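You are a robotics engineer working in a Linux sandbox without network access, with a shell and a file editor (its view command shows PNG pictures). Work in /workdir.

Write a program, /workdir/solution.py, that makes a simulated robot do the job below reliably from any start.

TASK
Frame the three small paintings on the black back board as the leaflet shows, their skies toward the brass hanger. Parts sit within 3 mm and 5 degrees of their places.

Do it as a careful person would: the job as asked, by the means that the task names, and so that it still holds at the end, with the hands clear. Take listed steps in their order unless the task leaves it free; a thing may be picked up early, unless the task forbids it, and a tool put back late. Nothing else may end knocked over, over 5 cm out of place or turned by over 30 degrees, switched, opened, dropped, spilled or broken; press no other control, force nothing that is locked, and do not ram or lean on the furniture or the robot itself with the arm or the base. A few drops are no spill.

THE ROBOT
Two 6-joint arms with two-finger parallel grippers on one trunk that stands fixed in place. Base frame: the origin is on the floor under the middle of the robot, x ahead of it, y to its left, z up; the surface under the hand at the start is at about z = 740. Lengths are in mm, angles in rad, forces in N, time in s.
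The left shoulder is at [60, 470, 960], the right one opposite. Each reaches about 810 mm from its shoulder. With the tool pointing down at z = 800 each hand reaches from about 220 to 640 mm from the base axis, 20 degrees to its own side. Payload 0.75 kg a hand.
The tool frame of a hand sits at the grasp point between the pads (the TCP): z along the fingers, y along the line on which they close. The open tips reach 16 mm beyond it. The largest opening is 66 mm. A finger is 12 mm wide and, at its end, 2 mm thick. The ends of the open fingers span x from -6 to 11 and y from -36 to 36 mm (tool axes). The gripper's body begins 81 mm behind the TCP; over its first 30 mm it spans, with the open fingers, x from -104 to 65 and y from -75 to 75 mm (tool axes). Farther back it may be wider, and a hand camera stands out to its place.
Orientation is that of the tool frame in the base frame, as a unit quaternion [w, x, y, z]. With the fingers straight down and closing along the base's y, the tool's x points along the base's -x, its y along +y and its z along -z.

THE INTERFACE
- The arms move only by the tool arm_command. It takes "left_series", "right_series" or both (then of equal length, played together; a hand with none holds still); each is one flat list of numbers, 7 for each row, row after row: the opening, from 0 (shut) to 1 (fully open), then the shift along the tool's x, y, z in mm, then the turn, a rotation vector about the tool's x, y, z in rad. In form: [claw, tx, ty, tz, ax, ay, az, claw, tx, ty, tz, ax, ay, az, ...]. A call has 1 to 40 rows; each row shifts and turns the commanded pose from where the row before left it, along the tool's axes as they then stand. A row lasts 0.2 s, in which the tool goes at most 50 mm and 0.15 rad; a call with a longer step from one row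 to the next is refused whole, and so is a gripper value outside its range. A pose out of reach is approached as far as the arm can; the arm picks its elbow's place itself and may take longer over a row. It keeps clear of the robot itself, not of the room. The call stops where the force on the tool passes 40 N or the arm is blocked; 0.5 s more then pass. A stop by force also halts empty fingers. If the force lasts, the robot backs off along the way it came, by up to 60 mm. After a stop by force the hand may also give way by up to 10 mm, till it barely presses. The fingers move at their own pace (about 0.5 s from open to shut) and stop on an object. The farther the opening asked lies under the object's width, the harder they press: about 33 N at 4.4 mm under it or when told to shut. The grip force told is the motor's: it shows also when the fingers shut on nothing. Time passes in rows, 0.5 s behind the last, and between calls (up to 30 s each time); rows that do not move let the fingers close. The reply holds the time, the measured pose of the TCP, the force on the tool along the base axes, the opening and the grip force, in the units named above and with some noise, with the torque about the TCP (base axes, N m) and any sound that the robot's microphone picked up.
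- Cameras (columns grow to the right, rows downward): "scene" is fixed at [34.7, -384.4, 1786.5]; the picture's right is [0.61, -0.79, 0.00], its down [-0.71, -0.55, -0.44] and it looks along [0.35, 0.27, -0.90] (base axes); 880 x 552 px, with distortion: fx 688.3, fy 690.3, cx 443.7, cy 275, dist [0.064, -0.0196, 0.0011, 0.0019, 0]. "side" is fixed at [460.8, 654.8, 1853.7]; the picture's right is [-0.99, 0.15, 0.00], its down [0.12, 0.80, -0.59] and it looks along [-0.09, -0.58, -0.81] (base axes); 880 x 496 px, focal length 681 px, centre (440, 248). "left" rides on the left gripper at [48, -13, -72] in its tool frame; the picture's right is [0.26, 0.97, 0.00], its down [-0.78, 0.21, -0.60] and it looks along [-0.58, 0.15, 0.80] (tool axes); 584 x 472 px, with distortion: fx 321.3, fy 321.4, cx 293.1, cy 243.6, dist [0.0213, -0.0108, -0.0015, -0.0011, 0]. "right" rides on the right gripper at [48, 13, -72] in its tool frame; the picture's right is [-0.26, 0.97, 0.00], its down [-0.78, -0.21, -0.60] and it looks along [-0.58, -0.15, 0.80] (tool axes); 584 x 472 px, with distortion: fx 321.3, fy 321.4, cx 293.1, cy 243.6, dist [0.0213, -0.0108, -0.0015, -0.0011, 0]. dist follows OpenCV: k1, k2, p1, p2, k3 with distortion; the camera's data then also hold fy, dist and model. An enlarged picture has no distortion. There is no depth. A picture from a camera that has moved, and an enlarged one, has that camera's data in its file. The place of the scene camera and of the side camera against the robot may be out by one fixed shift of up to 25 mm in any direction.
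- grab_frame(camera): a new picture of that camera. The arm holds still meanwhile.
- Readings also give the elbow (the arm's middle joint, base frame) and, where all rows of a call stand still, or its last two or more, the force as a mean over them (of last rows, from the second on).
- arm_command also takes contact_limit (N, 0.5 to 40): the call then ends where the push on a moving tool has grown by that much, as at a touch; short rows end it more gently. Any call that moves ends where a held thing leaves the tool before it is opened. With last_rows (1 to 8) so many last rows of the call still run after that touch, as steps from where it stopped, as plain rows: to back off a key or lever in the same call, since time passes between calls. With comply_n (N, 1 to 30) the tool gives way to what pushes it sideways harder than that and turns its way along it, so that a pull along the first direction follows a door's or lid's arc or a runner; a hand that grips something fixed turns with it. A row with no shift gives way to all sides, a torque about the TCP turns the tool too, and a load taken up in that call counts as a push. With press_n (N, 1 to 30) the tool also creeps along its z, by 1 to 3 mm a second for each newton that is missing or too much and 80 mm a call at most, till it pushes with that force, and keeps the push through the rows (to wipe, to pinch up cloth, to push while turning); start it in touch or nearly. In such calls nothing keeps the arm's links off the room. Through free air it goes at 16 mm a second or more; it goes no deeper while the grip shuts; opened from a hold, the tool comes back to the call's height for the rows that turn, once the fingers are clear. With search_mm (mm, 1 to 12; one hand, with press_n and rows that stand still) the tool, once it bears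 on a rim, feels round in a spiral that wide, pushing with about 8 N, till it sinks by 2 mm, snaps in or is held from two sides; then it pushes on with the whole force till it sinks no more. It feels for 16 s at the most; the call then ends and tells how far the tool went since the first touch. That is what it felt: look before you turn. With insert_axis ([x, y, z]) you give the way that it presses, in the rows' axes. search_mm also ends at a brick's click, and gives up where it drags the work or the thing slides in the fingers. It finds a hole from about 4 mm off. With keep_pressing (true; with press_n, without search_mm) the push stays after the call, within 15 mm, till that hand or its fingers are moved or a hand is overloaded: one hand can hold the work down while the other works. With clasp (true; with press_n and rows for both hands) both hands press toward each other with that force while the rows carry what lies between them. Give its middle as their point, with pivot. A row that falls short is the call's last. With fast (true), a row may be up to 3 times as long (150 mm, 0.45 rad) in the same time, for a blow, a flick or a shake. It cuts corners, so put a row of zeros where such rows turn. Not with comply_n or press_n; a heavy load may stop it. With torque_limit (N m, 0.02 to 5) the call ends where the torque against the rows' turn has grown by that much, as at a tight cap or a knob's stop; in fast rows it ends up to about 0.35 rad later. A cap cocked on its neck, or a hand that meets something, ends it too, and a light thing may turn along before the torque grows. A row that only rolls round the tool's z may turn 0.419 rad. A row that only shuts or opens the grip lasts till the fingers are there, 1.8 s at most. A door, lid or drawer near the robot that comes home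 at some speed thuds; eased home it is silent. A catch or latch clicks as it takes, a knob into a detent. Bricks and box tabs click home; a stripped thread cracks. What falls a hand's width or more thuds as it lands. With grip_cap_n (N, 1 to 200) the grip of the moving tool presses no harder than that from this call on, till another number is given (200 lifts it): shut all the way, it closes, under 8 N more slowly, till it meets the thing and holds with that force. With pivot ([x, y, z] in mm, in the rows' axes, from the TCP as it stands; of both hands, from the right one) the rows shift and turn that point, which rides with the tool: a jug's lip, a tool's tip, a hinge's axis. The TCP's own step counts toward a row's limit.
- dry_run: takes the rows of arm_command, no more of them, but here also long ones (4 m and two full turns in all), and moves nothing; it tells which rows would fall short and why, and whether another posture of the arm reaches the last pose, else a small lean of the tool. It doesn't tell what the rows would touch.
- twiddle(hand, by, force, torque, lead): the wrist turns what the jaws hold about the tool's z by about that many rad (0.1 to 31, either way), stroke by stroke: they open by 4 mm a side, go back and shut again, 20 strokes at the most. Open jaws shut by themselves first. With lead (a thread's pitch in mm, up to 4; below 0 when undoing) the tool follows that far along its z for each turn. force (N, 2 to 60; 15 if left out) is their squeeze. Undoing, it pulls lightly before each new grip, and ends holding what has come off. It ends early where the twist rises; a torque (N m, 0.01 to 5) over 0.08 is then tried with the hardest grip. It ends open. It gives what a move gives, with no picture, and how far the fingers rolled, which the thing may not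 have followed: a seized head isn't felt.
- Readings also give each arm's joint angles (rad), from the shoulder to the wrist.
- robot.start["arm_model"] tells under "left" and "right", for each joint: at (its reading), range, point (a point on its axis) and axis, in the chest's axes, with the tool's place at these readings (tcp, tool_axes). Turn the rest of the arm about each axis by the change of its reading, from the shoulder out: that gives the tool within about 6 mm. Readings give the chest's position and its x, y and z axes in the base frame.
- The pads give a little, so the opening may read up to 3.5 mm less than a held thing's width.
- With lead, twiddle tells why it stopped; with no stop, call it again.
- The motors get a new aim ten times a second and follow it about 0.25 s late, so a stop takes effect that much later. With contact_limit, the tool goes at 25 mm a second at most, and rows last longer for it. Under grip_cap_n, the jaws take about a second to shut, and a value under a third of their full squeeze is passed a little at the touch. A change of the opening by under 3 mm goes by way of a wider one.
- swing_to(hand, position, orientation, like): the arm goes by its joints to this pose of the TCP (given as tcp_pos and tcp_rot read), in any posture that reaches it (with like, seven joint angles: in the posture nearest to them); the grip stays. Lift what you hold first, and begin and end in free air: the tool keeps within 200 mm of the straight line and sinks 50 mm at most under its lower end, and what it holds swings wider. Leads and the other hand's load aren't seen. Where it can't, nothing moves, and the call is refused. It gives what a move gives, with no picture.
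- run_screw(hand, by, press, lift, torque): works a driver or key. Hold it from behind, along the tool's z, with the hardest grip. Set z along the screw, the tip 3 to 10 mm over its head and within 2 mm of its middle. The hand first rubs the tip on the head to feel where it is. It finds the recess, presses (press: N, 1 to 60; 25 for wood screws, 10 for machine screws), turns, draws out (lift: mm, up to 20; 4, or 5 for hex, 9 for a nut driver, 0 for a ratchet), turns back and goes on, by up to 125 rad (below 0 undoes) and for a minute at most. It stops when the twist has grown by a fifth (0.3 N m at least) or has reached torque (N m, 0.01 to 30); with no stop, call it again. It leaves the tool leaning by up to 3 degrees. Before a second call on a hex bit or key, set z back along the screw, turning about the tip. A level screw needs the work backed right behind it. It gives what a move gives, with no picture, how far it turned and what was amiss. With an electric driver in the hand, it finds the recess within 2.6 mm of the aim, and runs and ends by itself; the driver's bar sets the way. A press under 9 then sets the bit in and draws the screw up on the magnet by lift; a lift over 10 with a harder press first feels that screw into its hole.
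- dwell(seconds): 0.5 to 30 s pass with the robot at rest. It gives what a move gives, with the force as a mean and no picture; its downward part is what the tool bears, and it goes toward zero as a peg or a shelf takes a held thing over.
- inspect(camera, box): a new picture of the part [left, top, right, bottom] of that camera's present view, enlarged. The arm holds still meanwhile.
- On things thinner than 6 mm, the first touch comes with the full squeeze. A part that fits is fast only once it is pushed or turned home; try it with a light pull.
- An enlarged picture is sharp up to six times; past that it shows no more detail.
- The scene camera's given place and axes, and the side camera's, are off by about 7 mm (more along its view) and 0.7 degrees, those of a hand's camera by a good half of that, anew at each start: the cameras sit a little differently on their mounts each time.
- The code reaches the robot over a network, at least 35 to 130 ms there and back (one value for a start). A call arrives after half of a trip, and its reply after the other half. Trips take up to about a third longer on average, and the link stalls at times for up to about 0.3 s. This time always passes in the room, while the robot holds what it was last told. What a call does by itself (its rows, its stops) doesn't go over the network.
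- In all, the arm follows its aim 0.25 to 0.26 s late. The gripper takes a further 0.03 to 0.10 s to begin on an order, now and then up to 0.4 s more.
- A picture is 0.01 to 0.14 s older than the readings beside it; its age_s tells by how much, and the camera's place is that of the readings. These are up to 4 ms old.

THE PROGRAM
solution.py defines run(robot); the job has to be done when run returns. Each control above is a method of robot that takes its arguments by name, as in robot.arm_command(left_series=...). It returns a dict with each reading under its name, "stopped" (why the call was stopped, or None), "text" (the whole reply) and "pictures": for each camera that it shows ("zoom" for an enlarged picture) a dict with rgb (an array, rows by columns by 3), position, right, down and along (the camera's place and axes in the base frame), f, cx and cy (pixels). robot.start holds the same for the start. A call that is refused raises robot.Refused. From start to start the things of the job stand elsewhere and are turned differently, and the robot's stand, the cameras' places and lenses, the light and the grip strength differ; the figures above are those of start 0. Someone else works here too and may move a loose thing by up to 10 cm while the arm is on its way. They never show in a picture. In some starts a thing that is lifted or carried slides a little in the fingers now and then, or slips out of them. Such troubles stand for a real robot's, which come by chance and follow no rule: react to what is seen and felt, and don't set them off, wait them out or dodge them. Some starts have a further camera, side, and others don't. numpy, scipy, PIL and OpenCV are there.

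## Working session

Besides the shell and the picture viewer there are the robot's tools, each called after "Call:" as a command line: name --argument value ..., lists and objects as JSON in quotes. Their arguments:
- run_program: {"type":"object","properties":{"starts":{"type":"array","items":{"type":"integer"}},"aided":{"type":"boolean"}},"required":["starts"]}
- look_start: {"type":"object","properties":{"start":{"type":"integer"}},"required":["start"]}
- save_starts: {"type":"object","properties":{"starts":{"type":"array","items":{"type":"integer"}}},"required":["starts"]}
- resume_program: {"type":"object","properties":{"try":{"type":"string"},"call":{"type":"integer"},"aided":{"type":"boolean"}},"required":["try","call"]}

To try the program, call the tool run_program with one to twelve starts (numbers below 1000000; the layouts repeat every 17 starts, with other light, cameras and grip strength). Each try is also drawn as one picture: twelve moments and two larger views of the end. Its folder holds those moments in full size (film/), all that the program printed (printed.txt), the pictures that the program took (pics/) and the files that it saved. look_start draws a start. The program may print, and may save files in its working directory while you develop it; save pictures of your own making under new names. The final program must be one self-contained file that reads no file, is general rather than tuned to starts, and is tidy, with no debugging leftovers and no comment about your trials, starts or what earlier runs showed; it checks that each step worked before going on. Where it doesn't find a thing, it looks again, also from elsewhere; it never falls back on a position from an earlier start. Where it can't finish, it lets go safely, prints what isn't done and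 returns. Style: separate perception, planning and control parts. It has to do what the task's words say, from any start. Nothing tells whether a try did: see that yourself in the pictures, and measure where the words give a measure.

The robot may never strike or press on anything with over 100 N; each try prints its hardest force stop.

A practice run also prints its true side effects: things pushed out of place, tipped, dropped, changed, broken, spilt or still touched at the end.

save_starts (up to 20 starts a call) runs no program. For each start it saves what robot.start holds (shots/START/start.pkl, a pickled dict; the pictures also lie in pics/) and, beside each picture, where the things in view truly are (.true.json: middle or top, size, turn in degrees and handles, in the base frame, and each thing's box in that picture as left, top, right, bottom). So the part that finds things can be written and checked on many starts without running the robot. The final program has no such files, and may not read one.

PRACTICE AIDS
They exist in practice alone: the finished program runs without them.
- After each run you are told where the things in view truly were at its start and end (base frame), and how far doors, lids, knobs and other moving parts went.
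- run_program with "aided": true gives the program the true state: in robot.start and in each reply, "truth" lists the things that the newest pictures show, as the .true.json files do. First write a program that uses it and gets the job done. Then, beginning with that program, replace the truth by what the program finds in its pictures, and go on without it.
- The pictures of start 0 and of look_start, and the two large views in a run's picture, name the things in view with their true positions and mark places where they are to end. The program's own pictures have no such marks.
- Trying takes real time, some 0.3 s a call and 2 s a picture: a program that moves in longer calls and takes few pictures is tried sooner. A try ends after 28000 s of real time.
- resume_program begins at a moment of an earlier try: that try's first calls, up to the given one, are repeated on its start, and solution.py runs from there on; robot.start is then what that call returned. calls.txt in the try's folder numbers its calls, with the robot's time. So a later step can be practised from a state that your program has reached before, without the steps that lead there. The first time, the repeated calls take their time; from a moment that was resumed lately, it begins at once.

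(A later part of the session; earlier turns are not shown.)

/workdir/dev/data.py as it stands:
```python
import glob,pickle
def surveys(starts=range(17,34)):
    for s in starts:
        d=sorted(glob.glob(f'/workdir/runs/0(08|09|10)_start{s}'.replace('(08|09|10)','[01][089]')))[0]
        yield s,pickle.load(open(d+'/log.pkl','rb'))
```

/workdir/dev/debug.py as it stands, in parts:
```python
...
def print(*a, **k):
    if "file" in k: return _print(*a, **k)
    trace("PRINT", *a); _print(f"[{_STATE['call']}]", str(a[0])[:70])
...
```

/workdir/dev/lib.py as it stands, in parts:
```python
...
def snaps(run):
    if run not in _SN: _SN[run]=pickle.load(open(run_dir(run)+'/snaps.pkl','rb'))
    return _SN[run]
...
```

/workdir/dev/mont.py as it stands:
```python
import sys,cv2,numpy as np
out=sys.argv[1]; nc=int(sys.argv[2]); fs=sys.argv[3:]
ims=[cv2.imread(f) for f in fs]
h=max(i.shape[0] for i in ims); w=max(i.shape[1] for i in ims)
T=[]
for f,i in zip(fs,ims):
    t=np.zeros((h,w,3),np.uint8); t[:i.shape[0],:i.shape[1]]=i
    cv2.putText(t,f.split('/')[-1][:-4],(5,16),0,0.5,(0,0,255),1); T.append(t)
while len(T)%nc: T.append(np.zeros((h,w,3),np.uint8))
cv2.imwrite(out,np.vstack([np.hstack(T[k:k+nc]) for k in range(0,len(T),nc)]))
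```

```bash
cd /workdir; for r in 022_start31 022_start19; do echo == $r; grep -E "MOVE|PRINT|SEAT|STOPPED|real time|\] (push|down)" runs/$r/log.txt | sed -e 's/  */ /g' | cut -c1-170 | awk 'NR<=62'; tail -1 runs/$r/log.txt; done
```

```text
== 022_start31
[28] MOVE short moulding right lean 0 off -12 cost 6.8 (array([ 615., -460.]), np.float64(23.0))
[61] MOVE back board right lean 22 off -70 cost 26.1 (array([ 520., -220.]), np.float64(-15.0))
[82] MOVE lake painting left lean 10 off 4 cost 8.9 (array([465., 15.]), np.float64(90.0))
[121] MOVE lake painting right lean 18 off -5 cost 4.3 place
[165] down 1 [ 0.14 1.51 0.43 0.09 -0.22 0.12]
[167] push 0.1 [-0.38 0.31 -0.1 -0.03 -0.17 0.13]
[172] SEAT right lake painting True miss 0.8
[172] MOVE field painting left lean -25 off 21 cost 10.4 (array([588.51, 333.45]), np.float64(112.0))
[194] SEAT scene lake painting True miss 1.0
[200] MOVE field painting left lean 10 off 4 cost 9.0 (array([465., 15.]), np.float64(90.0))
[227] MOVE field painting right lean 18 off -5 cost 4.4 place
[269] down 1 [ 0.42 0.29 0.37 0.09 -0.16 -0.01]
[271] push -0.1 [-0.26 -0.7 -0.11 -0.05 -0.01 0.03]
[276] SEAT right field painting True miss 0.5
[276] MOVE forest painting left lean -30 off 1 cost 10.5 (array([558.97, 239.39]), np.float64(66.0))
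[297] SEAT scene lake painting True miss 1.1
[297] SEAT scene field painting True miss 0.4
[302] MOVE forest painting left lean 10 off 4 cost 8.7 (array([465., 40.]), np.float64(68.0))
[331] MOVE forest painting right lean 18 off -5 cost 4.4 place
[386] down 1 [-0.24 1.07 0.59 -0.11 -0.61 0.56]
[388] push 1.0 [-0.44 0.25 0.31 -0.19 -0.73 0.51]
[393] SEAT right forest painting True miss 0.8
[393] MOVE long moulding right lean 0 off 3 cost 3.0 place
[433] down 1 [ 0.37 0.24 5.66 0.46 -0.57 -0.32]
[435] push 3.2 [ 0.33 -0.42 2.47 0.28 -0.28 -0.47]
[440] SEAT right long moulding False miss 4.8
[440] PRINT Setback: the long moulding does not sit at its place.
[445] SEAT scene forest painting True miss 1.0
[445] SEAT scene lake painting True miss 1.1
[445] SEAT scene field painting True miss 0.3
[449] MOVE long moulding right lean 0 off -3 cost 3.0 place
[531] down 1 [ 1.51 -2.37 19.24 -0.47 -0.3 -0.16]
[533] push 19.4 [ 1.35 -3.99 19.06 -0.47 -0.11 -0.15]
[593] down 1 [ 0.08 -1.25 20.54 0.23 0.11 -0.47]
[595] push 20.4 [ 0.97 -2.96 20.38 0.07 0.01 -0.19]
[668] down 1 [-1.11 7.07 19.65 0.39 -0.02 0.12]
[670] push 19.6 [-1.32 5.08 19.29 0.43 0.09 0.27]
[671] PRINT Setback: the long moulding does not go into its place.
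[691] SEAT scene forest painting True miss 1.0
[691] SEAT scene lake painting True miss 1.2
[691] SEAT scene field painting True miss 0.7
[695] MOVE long moulding right lean 0 off 3 cost 3.0 place
[805] down 1 [ 0.74 1.04 20.69 0.54 -0.43 0.45]
[807] push 21.9 [ 0.53 0.37 20.82 0.53 -0.42 0.35]
[855] down 1 [ 0.45 -2.25 20.48 0.29 0.32 -0.54]
[857] push 21.2 [ 0.57 -2.61 20.61 0.46 0.24 -0.58]
[914] down 1 [ 0.16 -2.21 20.22 -0.19 -0.07 -0.21]
[916] push 20.2 [ 2.51 -3.45 20.09 -0.1 0.02 0.91]
[917] PRINT Setback: the long moulding does not go into its place.
[934] SEAT scene forest painting True miss 1.1
[934] SEAT scene lake painting True miss 1.2
[934] SEAT scene field painting True miss 0.3
[938] MOVE long moulding right lean 0 off 25 cost 3.5 place
[1016] down 1 [-0.64 -0.03 20.53 1.33 -0.76 0.02]
[1018] push 21.7 [-0.07 -0.13 20.36 1.37 -0.49 -0.11]
[1079] down 1 [ 0.32 0.68 20.09 0.97 -0.16 -0.09]
[1081] push 20.4 [ 0.49 0.36 20.05 0.99 0.05 -0.1 ]
[1141] down 1 [-0.46 0.82 19.71 0.84 -0.04 0.13]
[1143] push 19.7 [ 0.01 0.52 19.37 0.86 0.06 0.19]
[1144] PRINT Setback: the long moulding does not go into its place.
[1163] SEAT scene forest painting True miss 1.1
[1163] SEAT scene lake painting True miss 1.4
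[3035] real time 3264.0089519023895 cpu 107.747408671
== 022_start19
[34] MOVE lake painting right lean 0 off 3 cost 3.1 place
[69] down 1 [ 0.22 -0.03 0.7 -0.42 -0.85 -0.14]
[71] push 0.6 [ 0.22 -0.29 -0.09 -0.4 -0.6 -0.14]
[76] SEAT right lake painting True miss 0.5
[76] MOVE forest painting left lean 25 off -28 cost 6.0 place
[103] PRINT Setback: the forest painting is not in the hand as it was.
[128] SEAT scene lake painting True miss 0.9
[134] MOVE forest painting right lean 0 off 3 cost 3.0 place
[139] PRINT Setback: the forest painting is not where it was seen.
[147] SEAT scene lake painting True miss 0.9
[154] MOVE forest painting right lean -10 off 10 cost 4.5 place
[195] down 1 [ 0.81 -0.84 0.78 0.25 0.08 -0.1 ]
[197] push -0.6 [-0.3 0.55 -0.82 0.49 0.01 -0.17]
[202] SEAT right forest painting True miss 0.7
[202] MOVE field painting left lean 0 off 3 cost 6.4 (array([265., 40.]), np.float64(90.0))
[208] PRINT Setback: the field painting is not where it was seen.
[214] SEAT scene forest painting True miss 0.9
[214] SEAT scene lake painting True miss 1.0
[219] MOVE field painting left lean 0 off -3 cost 6.4 (array([265., 40.]), np.float64(90.0))
[251] MOVE field painting right lean 0 off 3 cost 3.0 place
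[291] down 1 [ 0.17 0.02 0.61 -0.22 0.22 -0.48]
[293] push 0.3 [ 0.25 -0.11 0.03 -0.26 0.19 -0.37]
[298] SEAT right field painting True miss 1.7
[298] MOVE long moulding right lean 0 off 3 cost 3.0 place
[342] down 1 [ 0.3 1.28 0.93 0.4 0.22 -0.12]
[344] push 1.3 [ 0.54 0.11 0.65 0.35 0.25 -0.12]
[349] SEAT right long moulding False miss 3.2
[349] PRINT Setback: the long moulding does not sit at its place.
[356] SEAT scene forest painting True miss 0.6
[356] SEAT scene lake painting True miss 0.8
[356] SEAT scene field painting True miss 0.8
[360] MOVE long moulding right lean 10 off -26 cost 4.1 place
[450] down 1 [ 1.69 -0.11 15.55 0.38 0.29 0.11]
[452] push 23.3 [ 2.26 -0.23 22.03 1.38 -0.43 -0.54]
[502] down 1 [-0.71 -0.14 21.14 1.17 0.77 -0.18]
[504] push 23.2 [-1.08 -0.06 21.25 1.26 0.75 -0.16]
[569] down 1 [-0.2 -0.91 20.61 0.18 0.32 0.45]
[571] push 22.6 [-1.49 0.93 21.17 0.08 0.61 0.01]
[572] PRINT Setback: the long moulding does not go into its place.
[594] SEAT scene forest painting True miss 0.6
[594] SEAT scene lake painting True miss 1.3
[594] SEAT scene field painting True miss 0.9
[598] MOVE long moulding right lean 0 off 3 cost 3.0 place
[676] down 1 [ 2.79 -2.91 18.63 -0.64 -0.6 0.09]
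[678] push 23.7 [ 5.94 -3.93 23.59 -0.26 -0.03 0.71]
[737] down 1 [ 1.33 -3.28 23.53 -0.8 -0.69 -0.34]
[739] push 26.5 [-0.36 -3.92 24.52 0.36 0.84 -1.11]
[798] down 1 [ 0.97 -2.07 24.43 0.18 0.26 0.06]
[800] push 26.1 [ 1.43 -2.8 24.72 0.4 0.59 -0.15]
[801] PRINT Setback: the long moulding does not go into its place.
[822] SEAT scene forest painting True miss 0.6
[822] SEAT scene lake painting True miss 0.8
[822] SEAT scene field painting True miss 1.3
[826] MOVE long moulding right lean 0 off -3 cost 3.2 place
[849] STOPPED stopped in row 3 (right hand): the held thing left the tool; the commanded pose is now the measured one t: 1076.7
[849] PRINT Setback: the right arm was stopped: stopped in row 3 (right hand): the held thing left the tool; the commanded pose is now the measured one.
[855] SEAT scene forest painting True miss 1.2
[855] SEAT scene lake painting True miss 2.5
[855] SEAT scene field painting True miss 1.2
[867] MOVE long moulding right lean 0 off -3 cost 5.0 place
[870] SEAT right long moulding True miss 2.2
[870] MOVE back board right lean 0 off -70 cost 5.6 (array([ 400., -160.]), np.float64(-90.0))
[1953] real time 2109.2541196346283 cpu 158.052990448
```

View /workdir/runs/022_start31/film.png

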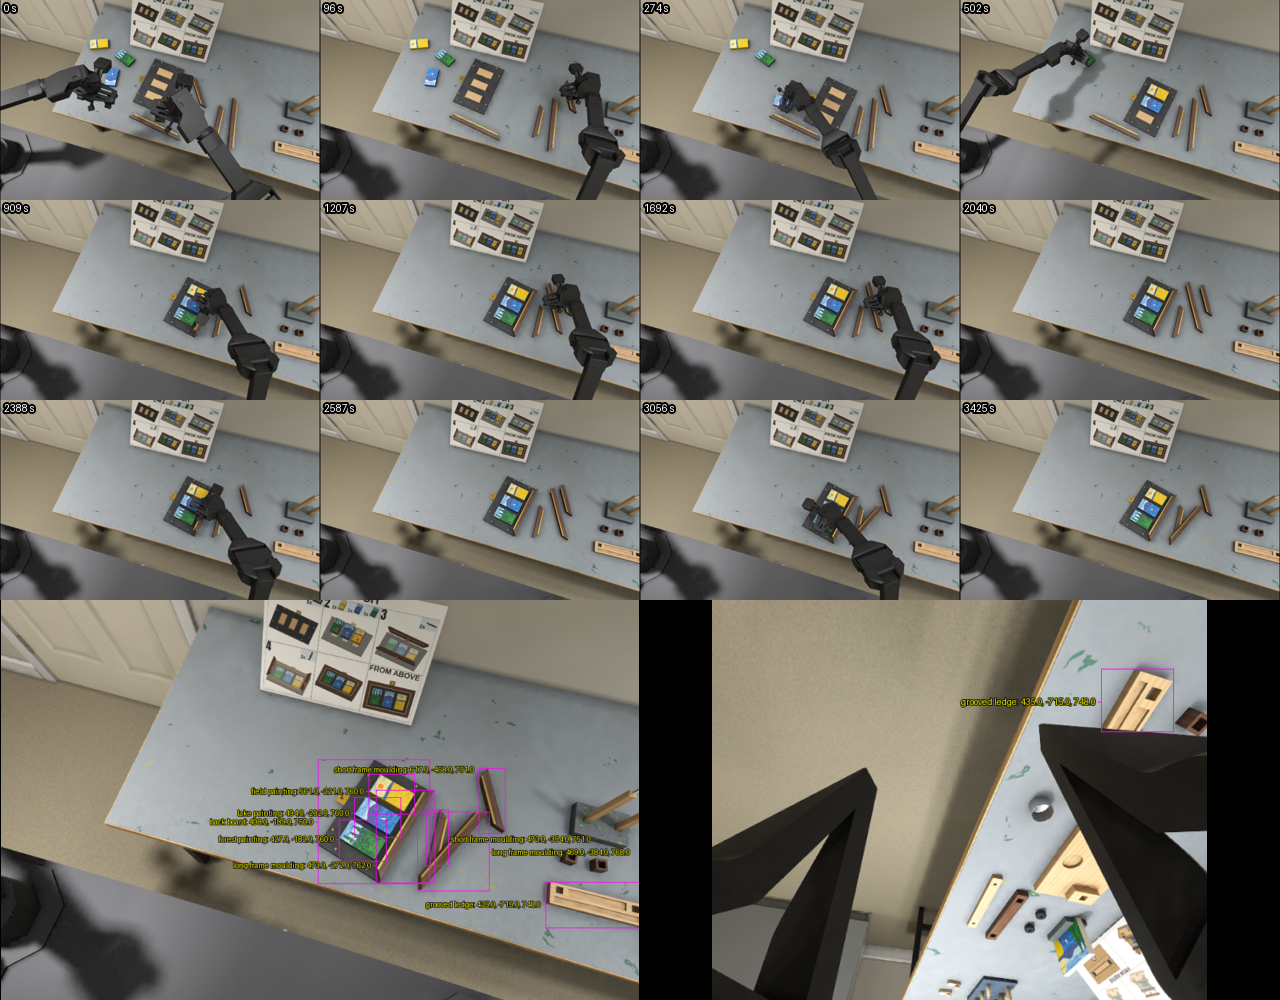

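```bash
cd /workdir && lg(){ awk -F'[][]' -v a=$2 -v b=$3 '$2+0>=a && $2+0<=b' runs/$1/log.txt | sed -e 's/  */ /g' -e 's/\[ /[/g' | cut -c1-${W:-190}; }; lg 022_start31 433 449 | grep -E "long|back|SEAT" ; echo; lg 022_start19 76 140 | grep -vE "scene|surprise" ; echo; lg 022_start19 202 219 | grep -E "field|left"; lg 022_start19 344 360 | grep -E "long|back"
```

```text
[435] fit right back sup 0.98 wk 0.91 n 75 lk 0.86 v 0.13 d [-0.3 -0.25 -0.08 -0.38 0.08 0.02]
[435] fit right long * sup 0.87 wk 0.69 n 134 lk 0.81 v 0.60 d [0.54 -0.15 -0.1 -0.35 0.44 0.01]
[440] fit right back sup 0.78 wk 0.50 n 143 lk 0.88 v 0.41 d [-0.72 -0.39 0.33 -0.27 -0.13 -0.5 ]
[440] fit right long sup 1.00 wk 1.00 n 98 lk 0.92 v 0.68 d [-0.56 -0.25 3. -0.67 0.68 -0.32]
[440] SEAT right long moulding False miss 4.8
[440] PRINT Setback: the long moulding does not sit at its place.
[445] fit scene back sup 0.99 wk 0.99 n 347 lk 0.94 v 1.00 d [-1.01 -0.54 -0.2 0.08 -0.16 -0.31]
[445] SEAT scene forest painting True miss 1.0
[445] SEAT scene lake painting True miss 1.1
[445] SEAT scene field painting True miss 0.3
[446] fit scene long sup 1.00 wk 0.99 n 157 lk 0.94 v 1.00 d [-3.57 -0.37 3.12 0.33 -0.23 -0.12]
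[447] fit scene long sup 0.99 wk 0.99 n 183 lk 0.88 v 1.00 d [0.11 -0.3 0.4 -0.7 0.36 0.1 ]
[449] MOVE long moulding right lean 0 off -3 cost 3.0 place

[76] fit right back sup 0.73 wk 0.74 n 189 lk 0.53 v 0.57 d [0.6 0.02 -0.14 -0.06 -0.08 -0.06]
[76] fit right lake sup 1.00 wk 1.00 n 64 lk 0.88 v 0.97 d [-0.03 -0.26 0.3 -0.01 0.12 -0.04]
[76] SEAT right lake painting True miss 0.5
[76] MOVE forest painting left lean 25 off -28 cost 6.0 place
[77] mv r n11 to [388. -186. 987.] miss [-0.2 -1.3 0.9] dq [-30 -347 130 2 216 -793] e [-2.1 -4.2 3.1 0.2 0.8 -0. ]
[82] mv l n60 to [403. 76. 880.] miss [-3.6 -1.4 -2.3] dq [2015 937 -499 -416 -651 -1879] e [5.8 -1.4 9.9 2.1 -9.7 4.3]
[83] fit left fores sup 0.88 wk 0.87 n 55 lk 0.75 v 1.00 d [-1.11 1.46 0.31 -0. 0.33 0. ]
[84] mv l n4 to [403. 76. 800.] miss [0.4 1.1 1. ] dq [-6 137 53 -87 -164 123] e [-2.8 -4.9 5.2 1.8 -3.8 -4.3]
[85] fit left fores sup 0.84 wk 0.84 n 70 lk 0.67 v 0.92 d [-0.25 0.37 0.26 -0.08 0.41 0.06]
[86] mv l n2 to [403. 76. 784.] miss [0.1 1.7 -1.5] dq [2 35 2 -21 -27 33] e [-2.4 1.4 2.6 1.8 -0.5 -0.2]
[97] creep True 11 z 761.0 0.1,1.7,21.5/-2 -0.6,2.3,18.4/-1 -1.2,1.3,16.2/3 -0.8,0.5,14.2/3 -0.8,0.4,10.7/4 -0.4,-0.4,8.4/4 -0.5,-0.6,6.2/4 -0.0,-1.1,4.3/6 0.1,-1.2,2.3/7 0.6,-2.4,1.7/4 1.3,
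[99] fit left fores* sup 0.82 wk 0.76 n 78 lk 0.54 v 0.68 d [0.2 -0.16 0.18 -0.97 -0.43 0.52]
[100] mv l n3 to [404. 76. 814.] miss [-1. 0.7 -1.3] dq [0 -112 -10 77 108 -102] e [1.3 2.9 -1.6 2.7 6.7 -0.1]
[101] mv l n7 to [402. -62. 814.] miss [-0.5 -0.9 -0.6] dq [132 468 -920 105 455 -99] e [1.1 8.6 -15.5 2. 8.9 -7.1]
[102] mv l n2 to [402. -62. 840.] miss [2.3 2.2 -4.6] dq [-1 -34 -21 6 49 -19] e [-4.1 11.5 -7.7 -2.3 4.5 -0.4]
[103] fit left back sup 1.00 wk 0.99 n 142 lk 0.87 v 0.27 d [-0.25 -0.25 -0.53 0.36 0.23 -0.1 ]
[103] fit left fores* sup 0.68 wk 0.24 n 64 lk 0.65 v 0.68 d [0.24 -0.07 -0.14 0.27 -0.35 0.04]
[103] fit left fores* sup 0.67 wk 0.24 n 63 lk 0.65 v 0.68 d [0.28 -0.1 -0.18 0.13 -0.6 0.1 ]
[103] fit left fores* sup 0.67 wk 0.24 n 63 lk 0.65 v 0.68 d [0.31 -0.21 -0.32 -0.4 -0.57 0.08]
[103] PRINT Setback: the forest painting is not in the hand as it was.
[104] mv l n2 to [404. -60. 814.] miss [2.2 -0.8 1.1] dq [1 13 49 -10 -62 29] e [-0.5 7.6 -16.5 -6.6 5.1 6.5]
[107] mv l n82 to [265. 68. 814.] miss [2.8 0.3 3.4] dq [-114 -709 1371 968 -803 4036] e [-5.1 -10.1 7.9 14.8 -13.3 -22. ]
[108] fit left fores* sup 0.89 wk 0.76 n 84 lk 0.59 v 0.68 d [0.06 0.02 -0.01 -0.01 -0.06 -0.04]
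[109] mv l n2 to [265. 68. 773.] miss [0.6 0.6 -0.8] dq [2 113 2 141 -76 -147] e [-0.6 0.8 2.9 3.9 -6.5 -2.4]
[118] creep False 9 z 739.0 -0.6,0.8,14.2/4 0.3,0.3,11.8/5 0.6,0.2,9.5/4 1.2,0.3,7.5/4 1.7,0.3,5.5/3 2.4,0.5,4.5/-0 2.6,0.7,3.3/0 2.2,0.2,2.0/1 2.0,0.9,1.5/10 2.0,1.0,1.4/10
[121] mv l n2 to [265. 66. 794.] miss [-0.5 0.5 0.1] dq [0 -94 2 -183 67 193] e [0.9 -0.9 -0.5 -12. 3.7 14.8]
[122] mv l n3 to [265. 67. 855.] miss [-0.7 0.5 0.2] dq [0 -145 -30 -194 149 215] e [1.1 -2.3 2.8 -1.6 -0.5 -1.6]
[124] mv l n39 to [245. 133. 986.] miss [0.2 1.7 0.4] dq [64 -193 -289 -460 827 -2239] e [-0.4 -4.5 4.6 -4.2 0. -5.5]
[134] MOVE forest painting right lean 0 off 3 cost 3.0 place
[136] mv r n34 to [265. 34. 880.] miss [2.9 0.7 -1.2] dq [2248 1191 -1014 -8 -240 2750] e [-1.4 10.6 -15.4 -8.3 6.8 3.4]
[137] fit right fores sup 0.87 wk 0.87 n 48 lk 0.82 v 0.97 d [0.76 -1.7 2. -0.29 0.3 -0.24]
[137] fit right long sup 0.98 wk 0.95 n 57 lk 0.84 v 1.00 d [-0.07 -0.46 -0.08 -0.07 0.1 0.05]
[138] mv r n4 to [265. 34. 800.] miss [0.2 1. 1.4] dq [0 84 112 10 -197 -4] e [2.3 0.5 -6. -5.5 3.9 5.7]
[139] fit right fores sup 0.01 wk 0.02 n 1 lk -0.06 v 0.96 d [0.4 -0.23 -0.03 0.02 -0.01 -0. ]
[139] fit right fores sup 0.10 wk 0.10 n 8 lk -0.05 v 0.93 d [0.66 7.84 -0.22 -0.12 0.08 1.1 ]
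[139] PRINT Setback: the forest painting is not where it was seen.

[202] MOVE field painting left lean 0 off 3 cost 6.4 (array([265., 40.]), np.float64(90.0))
[208] fit left field sup 0.73 wk 0.27 n 42 lk 0.80 v 0.90 d [0.34 0.62 1.78 0.12 -0.12 0.08]
[208] fit left field sup 0.73 wk 0.27 n 42 lk 0.80 v 0.90 d [0.33 0.6 2.15 0.12 -0.23 0.09]
[208] PRINT Setback: the field painting is not where it was seen.
[215] fit scene field sup 0.98 wk 0.97 n 154 lk 0.87 v 1.00 d [0.02 -0.18 -0.48 -0.53 -0.08 0.02]
[219] MOVE field painting left lean 0 off -3 cost 6.4 (array([265., 40.]), np.float64(90.0))
[344] fit right back sup 0.98 wk 0.98 n 87 lk 0.77 v 0.13 d [-0.4 -0.31 0.68 -0.04 -0.28 0.12]
[344] fit right long * sup 0.84 wk 0.69 n 117 lk 0.77 v 0.58 d [0.06 0.19 0.29 0.24 0.27 -0.04]
[349] fit right back sup 0.83 wk 0.78 n 165 lk 0.83 v 0.42 d [-0.4 -2.56 3.08 0.17 1.02 0.05]
[349] fit right long sup 1.00 wk 1.00 n 98 lk 0.92 v 0.69 d [-0.2 1.91 1.26 -0.8 0.21 -0.15]
[349] SEAT right long moulding False miss 3.2
[349] PRINT Setback: the long moulding does not sit at its place.
[356] fit scene back sup 0.98 wk 0.97 n 331 lk 0.93 v 1.00 d [-0.92 1.91 0.74 0.22 0.04 -0.03]
[357] fit scene long sup 0.97 wk 0.95 n 241 lk 0.79 v 1.00 d [-0.04 -0.23 0.56 -0.63 -0.31 -0.07]
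[358] fit scene long sup 0.97 wk 0.98 n 161 lk 0.91 v 1.00 d [-0.74 -0.96 -1.8 0.67 -0.45 0. ]
[360] MOVE long moulding right lean 10 off -26 cost 4.1 place
```

```bash
cd /workdir && cat > dev/lg.sh <<'E'
#!/bin/bash
# lg.sh RUNFOLDER FROM [TO]
awk -F'[][]' -v a=$2 -v b=${3:-99999} '$2+0>=a && $2+0<=b' /workdir/runs/$1*/log.txt | sed -e 's/  */ /g' -e 's/\[ /[/g' | cut -c1-${W:-200}
E
ls runs/022_start19/fit_{08,09,10,13,20}*.jpg | tr '\n' ' '; python3 dev/mont.py v/a.png 3 runs/022_start31/fit_440.jpg runs/022_start19/fit_{349,103,139,208}.jpg
```

```text
runs/022_start19/fit_083.jpg runs/022_start19/fit_085.jpg runs/022_start19/fit_099.jpg runs/022_start19/fit_1001.jpg runs/022_start19/fit_1003.jpg runs/022_start19/fit_1019.jpg runs/022_start19/fit_1021.jpg runs/022_start19/fit_1023.jpg runs/022_start19/fit_103.jpg runs/022_start19/fit_1039.jpg runs/022_start19/fit_1041.jpg runs/022_start19/fit_1043.jpg runs/022_start19/fit_1060.jpg runs/022_start19/fit_1062.jpg runs/022_start19/fit_1064.jpg runs/022_start19/fit_108.jpg runs/022_start19/fit_1084.jpg runs/022_start19/fit_1086.jpg runs/022_start19/fit_1088.jpg runs/022_start19/fit_130.jpg runs/022_start19/fit_1301.jpg runs/022_start19/fit_1303.jpg runs/022_start19/fit_131.jpg runs/022_start19/fit_132.jpg runs/022_start19/fit_1320.jpg runs/022_start19/fit_1322.jpg runs/022_start19/fit_1324.jpg runs/022_start19/fit_133.jpg runs/022_start19/fit_134.jpg runs/022_start19/fit_1341.jpg runs/022_start19/fit_1343.jpg runs/022_start19/fit_1345.jpg runs/022_start19/fit_1361.jpg runs/022_start19/fit_1363.jpg runs/022_start19/fit_1365.jpg runs/022_start19/fit_137.jpg runs/022_start19/fit_1384.jpg runs/022_start19/fit_1386.jpg runs/022_start19/fit_1388.jpg runs/022_start19/fit_139.jpg runs/022_start19/fit_202.jpg runs/022_start19/fit_208.jpg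 
```

View /workdir/v/a.png

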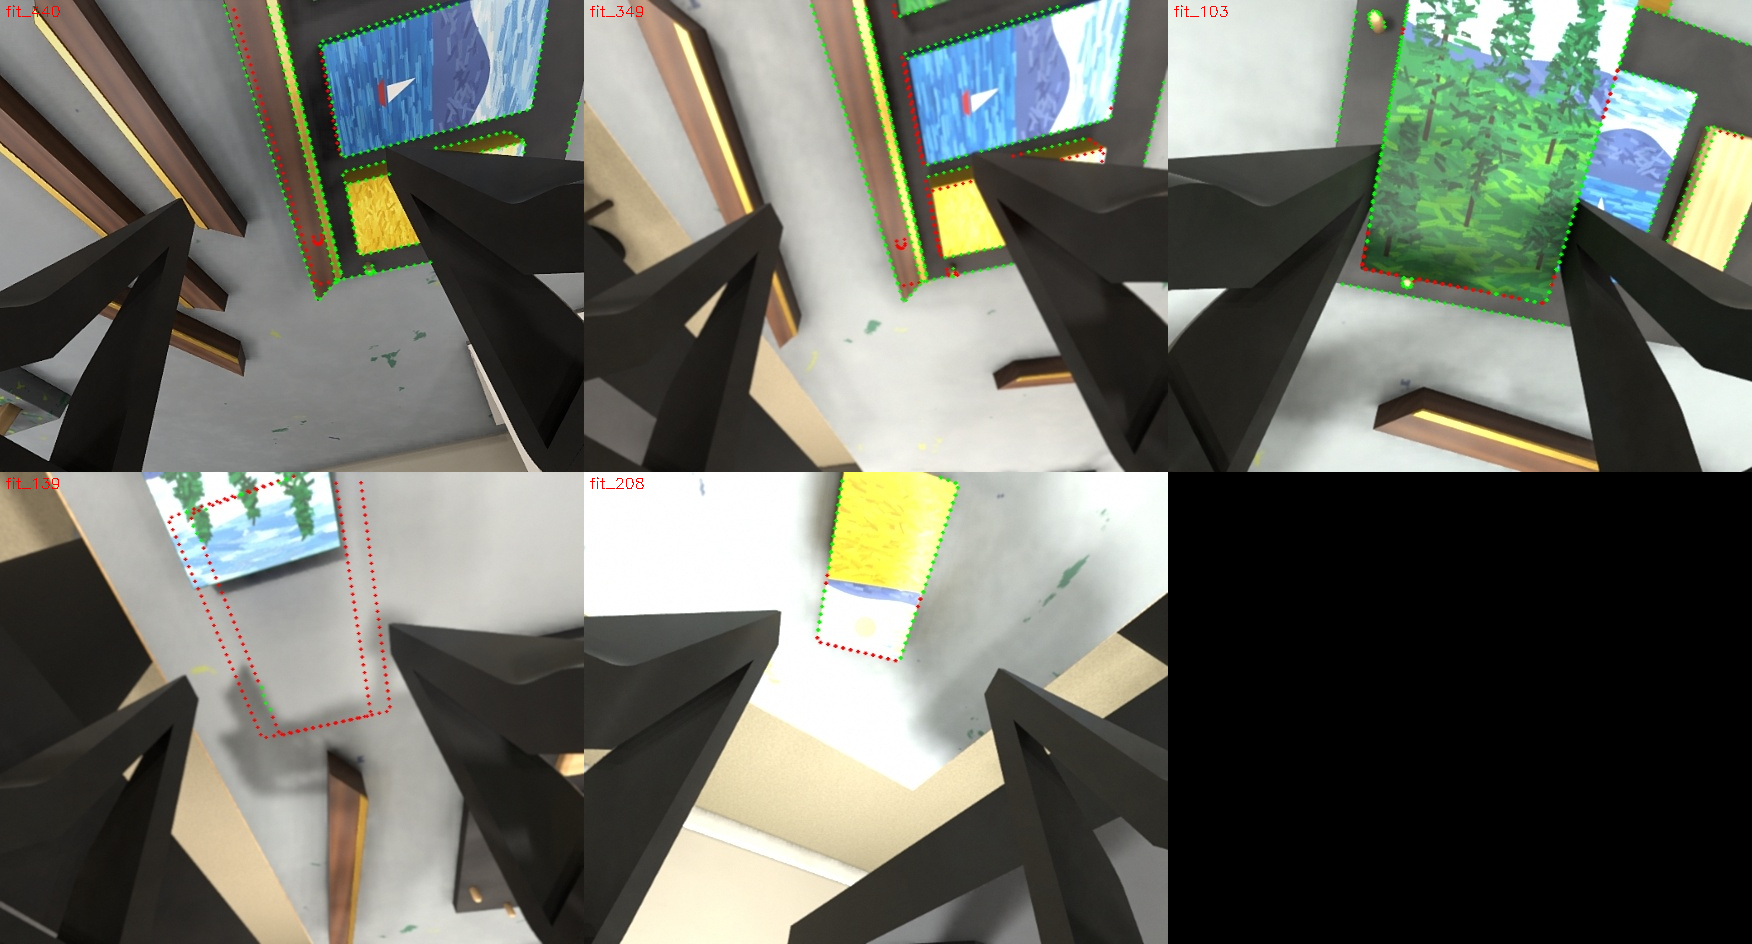

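```bash
cd /workdir/dev && cat > t2.py <<'E'
from lib import *
for run,calls in (('022_start31',(435,440,445,691)),('022_start19',(344,349,356,594,855,867))):
    S=snaps(run)
    for c in calls:
        c=max(k for k in S if k<=c)
        print(run,c,[(t['name'][:5],t['centre'],t['foot_top_z'],t['yaw']) for t in S[c]['truth'] if 'long' in t['name'] or 'back' in t['name']])
E
python3 t2.py; cd ..; W=210 dev/lg.sh 022_start31 1425 1460 | grep -v "scene\|surprise"; W=260 dev/lg.sh 022_start19 826 850 | grep -v "scene\|surprise";  W=260 dev/lg.sh 022_start31 2505 2535 | grep -v "scene\|surprise"
```

```text
022_start31 435 [('back ', [518.0, -198.0, 750.0], [740.0, 761.0], -12.0), ('long ', [499.0, -282.0, 763.0], [751.0, 774.0], -12.0), ('long ', [480.0, -419.0, 751.0], [740.0, 761.0], -176.0)]
022_start31 440 [('back ', [518.0, -198.0, 750.0], [740.0, 761.0], -13.0), ('long ', [499.0, -282.0, 762.0], [751.0, 772.0], -13.0), ('long ', [480.0, -419.0, 751.0], [740.0, 761.0], -176.0)]
022_start31 445 [('back ', [518.0, -198.0, 750.0], [740.0, 761.0], -13.0), ('long ', [499.0, -282.0, 762.0], [751.0, 772.0], -13.0), ('long ', [480.0, -419.0, 751.0], [740.0, 761.0], -176.0)]
022_start31 691 [('back ', [518.0, -198.0, 750.0], [740.0, 761.0], -13.0), ('long ', [500.0, -282.0, 762.0], [751.0, 772.0], -13.0), ('long ', [496.0, -456.0, 751.0], [740.0, 761.0], 22.0)]
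022_start19 344 [('back ', [448.0, -130.0, 750.0], [740.0, 761.0], -90.0), ('long ', [260.0, -175.0, 751.0], [740.0, 761.0], -100.0), ('long ', [361.0, -130.0, 762.0], [751.0, 773.0], -90.0)]
022_start19 349 [('back ', [448.0, -130.0, 750.0], [740.0, 761.0], -90.0), ('long ', [260.0, -175.0, 751.0], [740.0, 761.0], -100.0), ('long ', [362.0, -130.0, 762.0], [751.0, 772.0], -90.0)]
022_start19 356 [('back ', [448.0, -130.0, 750.0], [740.0, 761.0], -90.0), ('long ', [260.0, -175.0, 751.0], [740.0, 761.0], -100.0), ('long ', [362.0, -130.0, 762.0], [751.0, 772.0], -90.0)]
022_start19 594 [('back ', [445.0, -130.0, 750.0], [740.0, 761.0], -89.0), ('long ', [296.0, -134.0, 751.0], [740.0, 761.0], -89.0), ('long ', [358.0, -131.0, 762.0], [751.0, 772.0], -89.0)]
022_start19 855 [('back ', [445.0, -129.0, 750.0], [740.0, 761.0], -90.0), ('long ', [393.0, -132.0, 780.0], [769.0, 790.0], -90.0), ('long ', [359.0, -130.0, 762.0], [751.0, 772.0], -90.0)]
022_start19 867 [('back ', [445.0, -129.0, 750.0], [740.0, 761.0], -90.0), ('long ', [393.0, -132.0, 780.0], [769.0, 790.0], -90.0), ('long ', [359.0, -130.0, 762.0], [751.0, 772.0], -90.0)]
[1425] mv r n10 to [385. -433. 987.] miss [-0.8 1.7 3. ] dq [4 -673 519 -33 170 254] e [1.5 -14.3 5.8 6.7 -7. -1.2]
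[1432] MOVE long moulding right lean 10 off -26 cost 3.8 place
[1433] mv r n25 to [545. -419. 880.] miss [-1.8 3.2 -5. ] dq [1138 872 -429 48 -629 2827] e [3.4 10.4 -0.4 10. 4.1 0.6]
[1434] fit right long sup 0.90 wk 0.90 n 55 lk 0.83 v 0.66 d [-0.06 1.38 0.54 -0.39 0.09 0.01]
[1434] fit right short sup 0.98 wk 0.98 n 72 lk 0.84 v 0.82 d [-0.47 -0.36 0.55 -0.01 0.15 0.02]
[1435] mv r n4 to [545. -418. 800.] miss [-0.1 4.4 -0. ] dq [0 127 67 6 -206 -19] e [2.5 4.6 -8.7 21.5 11.9 -4.3]
[1436] fit right long sup 0.91 wk 0.91 n 40 lk 0.83 v 0.62 d [0.2 0.2 0.31 -0.28 -0. 0.03]
[1437] mv r n2 to [545. -418. 784.] miss [-0.3 3.8 -0.2] dq [0 28 13 -16 -47 1] e [4.9 -0.2 1.9 11. -3.5 0.2]
[1448] creep True 11 z 761.0 -0.3,3.8,22.8/4 -0.7,3.6,21.1/-2 -0.7,2.3,20.1/-2 -0.7,0.8,18.2/-2 -0.8,0.2,15.8/-4 -1.6,-0.3,12.7/-2 -2.5,-0.2,8.8/-4 -2.2,-1.0,7.2/-4 -0.5,-0.8,5.8/-4 -0.6,-0.7,3.8/-4 0.6,-0.6,1.
[1450] fit right long * sup 0.92 wk 0.92 n 78 lk 0.73 v 0.55 d [0.08 1.85 -0.07 1.28 0.25 0.07]
[1451] mv r n3 to [547. -419. 816.] miss [-0.6 2.8 0. ] dq [10 -117 -6 -44 112 44] e [2.2 -3.3 6.9 12.9 -8.6 -2.1]
[1452] PRINT Setback: row 8 steps farther than a row can; nothing moved.
[1453] PRINT Setback: row 1 steps farther than a row can; nothing moved.
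[1454] mv r n2 to [547. -416. 816.] miss [0. -0.2 0.5] dq [5 3 -6 -15 8 14] e [-4.7 -3.4 5.2 15. -6.7 -15.3]
[1455] mv r n2 to [543. -420. 816.] miss [4.1 -3.3 14.9] dq [-4 -7 14 -13 -2 6] e [-12.1 -32.7 4.7 16.2 -4.8 -14.1]
[1456] fit right long * sup 0.96 wk 0.96 n 107 lk 0.79 v 0.54 d [0.4 0.03 -0.12 0. 0.18 0.12]
[1457] mv r n3 to [543. -420. 775.] miss [4.1 0.3 13.1] dq [15 115 9 -8 -90 8] e [-4.4 -29.5 6.1 16.9 -5.5 -17. ]
[826] MOVE long moulding right lean 0 off -3 cost 3.2 place
[828] mv r n38 to [290. -129. 880.] miss [1.5 0.1 -2.6] dq [2035 743 -243 -2 -560 -596] e [-2.6 9.2 -4.7 -1.1 -0.2 2.1]
[829] fit right long sup 0.90 wk 0.90 n 54 lk 0.79 v 0.68 d [-0.5 -0.07 0.89 -0.36 0.22 0.11]
[830] mv r n4 to [290. -129. 800.] miss [1. 1.1 0.2] dq [2 141 78 1 -222 -4] e [-0.2 2. -4.6 -0.8 0.3 2.5]
[831] fit right long sup 0.94 wk 0.95 n 43 lk 0.84 v 0.67 d [0.1 -0.3 0.87 -0.39 0.03 0.08]
[832] mv r n2 to [290. -129. 784.] miss [-0.3 -0.7 -0.1] dq [-1 31 12 1 -40 -3] e [0.3 0.2 0.2 -2. 3.4 -4.2]
[844] creep True 12 z 761.0 -0.3,-0.7,22.9/-6 -1.1,-1.7,19.0/-6 -0.9,-2.0,17.6/-6 -1.0,-1.9,15.3/-6 -0.2,-0.6,14.5/-6 -0.1,-0.5,12.3/-6 0.3,0.5,10.0/-6 0.6,0.8,7.5/-6 1.2,1.7,6.0/-6 1.8,2.8,5.9/-6 0.7,1.1,4.5/-6 0.2,0.8,3.1/-6 0.0,0.6,0.6/-6
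[846] fit right long * sup 0.77 wk 0.77 n 117 lk 0.73 v 0.60 d [-0.29 -0.59 -0.05 -1.68 -0.26 -0.36]
[847] mv r n3 to [289. -127. 817.] miss [0.3 -1. 0.3] dq [12 -132 -1 -29 118 31] e [1.1 -0.8 0.4 -8.6 3.3 1.1]
[848] mv r n5 to [388. -130. 817.] miss [1.2 -1.8 -0.7] dq [-181 160 -289 15 122 -181] e [-4.2 4. -4.7 -0.7 7.9 -3.8]
[849] STOPPED stopped in row 3 (right hand): the held thing left the tool; the commanded pose is now the measured one t: 1076.7
[849] PRINT Setback: the right arm was stopped: stopped in row 3 (right hand): the held thing left the tool; the commanded pose is now the measured one.
[850] mv r n2 to [389. -129. 855.] miss [-0.3 -1.4 -8.6] dq [0 -51 -28 1 79 -2] e [-0.3 15.6 4.7 -3.7 -10.5 2.2]
[2505] mv r n3 to [476. -502. 855.] miss [1.4 4.9 1.1] dq [0 -112 -39 -12 148 30] e [-2.9 -2.3 3.5 34.4 -4.4 5.8]
[2507] mv r n34 to [381. -509. 987.] miss [0.1 3.1 2.6] dq [37 -557 291 -211 92 2494] e [-8.4 -9.5 1.9 30. -2.3 6.5]
[2514] MOVE long moulding right lean -10 off -1 cost 4.7 place
[2516] mv r n49 to [442. -476. 881.] miss [-0.7 -1.1 -3.5] dq [978 729 -204 108 -411 -2447] e [-8.4 10.2 -0.5 11.2 1.7 -4.6]
[2517] fit right long sup 0.97 wk 0.98 n 43 lk 0.87 v 0.61 d [-0.38 0.24 0.59 -0.24 0.2 0.02]
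[2517] fit right short sup 0.99 wk 0.99 n 87 lk 0.93 v 0.90 d [-0.03 -0.16 0.64 0.11 0.13 0.04]
[2518] mv r n4 to [442. -476. 801.] miss [1.2 1.6 1.2] dq [10 146 66 10 -222 -30] e [-2.5 -0.2 -3.8 15.9 3.8 -6.5]
[2519] fit right long sup 0.96 wk 0.92 n 44 lk 0.87 v 0.65 d [0.09 -0.17 0.18 -0.11 -0.01 -0.04]
[2520] mv r n2 to [442. -476. 785.] miss [0.1 1. -0.1] dq [4 36 7 -8 -43 0] e [-0.3 1.4 -1.4 7.1 2.1 3.3]
[2530] creep True 10 z 762.0 0.1,1.0,22.9/8 0.6,0.8,20.0/8 -0.1,0.7,17.7/7 -0.4,0.4,15.5/6 -0.8,0.5,13.3/5 -1.6,0.2,9.4/6 -2.5,0.1,6.8/5 -2.2,-0.0,4.8/5 -0.7,-0.2,3.4/5 -1.0,-0.3,1.4/7 -0.3,-0.3,-1.3/7
[2532] fit right long * sup 0.96 wk 0.80 n 82 lk 0.72 v 0.60 d [-0.09 1.69 0.21 2.34 0.44 0.39]
[2533] mv r n3 to [442. -477. 816.] miss [-0.1 0.9 0.6] dq [9 -122 -22 -33 149 47] e [1.9 -4.3 4.4 1.7 -4.7 12.4]
[2534] STOPPED stopped in row 13 (right hand): the held thing left the tool; the commanded pose is now the measured one t: 2882.5
[2534] PRINT Setback: the right arm was stopped: stopped in row 13 (right hand): the held thing left the tool; the commanded pose is now the measured one.
[2535] mv r n3 to [490. -313. 855.] miss [-1.2 -2.8 4.4] dq [0 -79 -38 -3 116 12] e [-5.2 -20. 18.5 0.6 -8.8 -0.8]
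```

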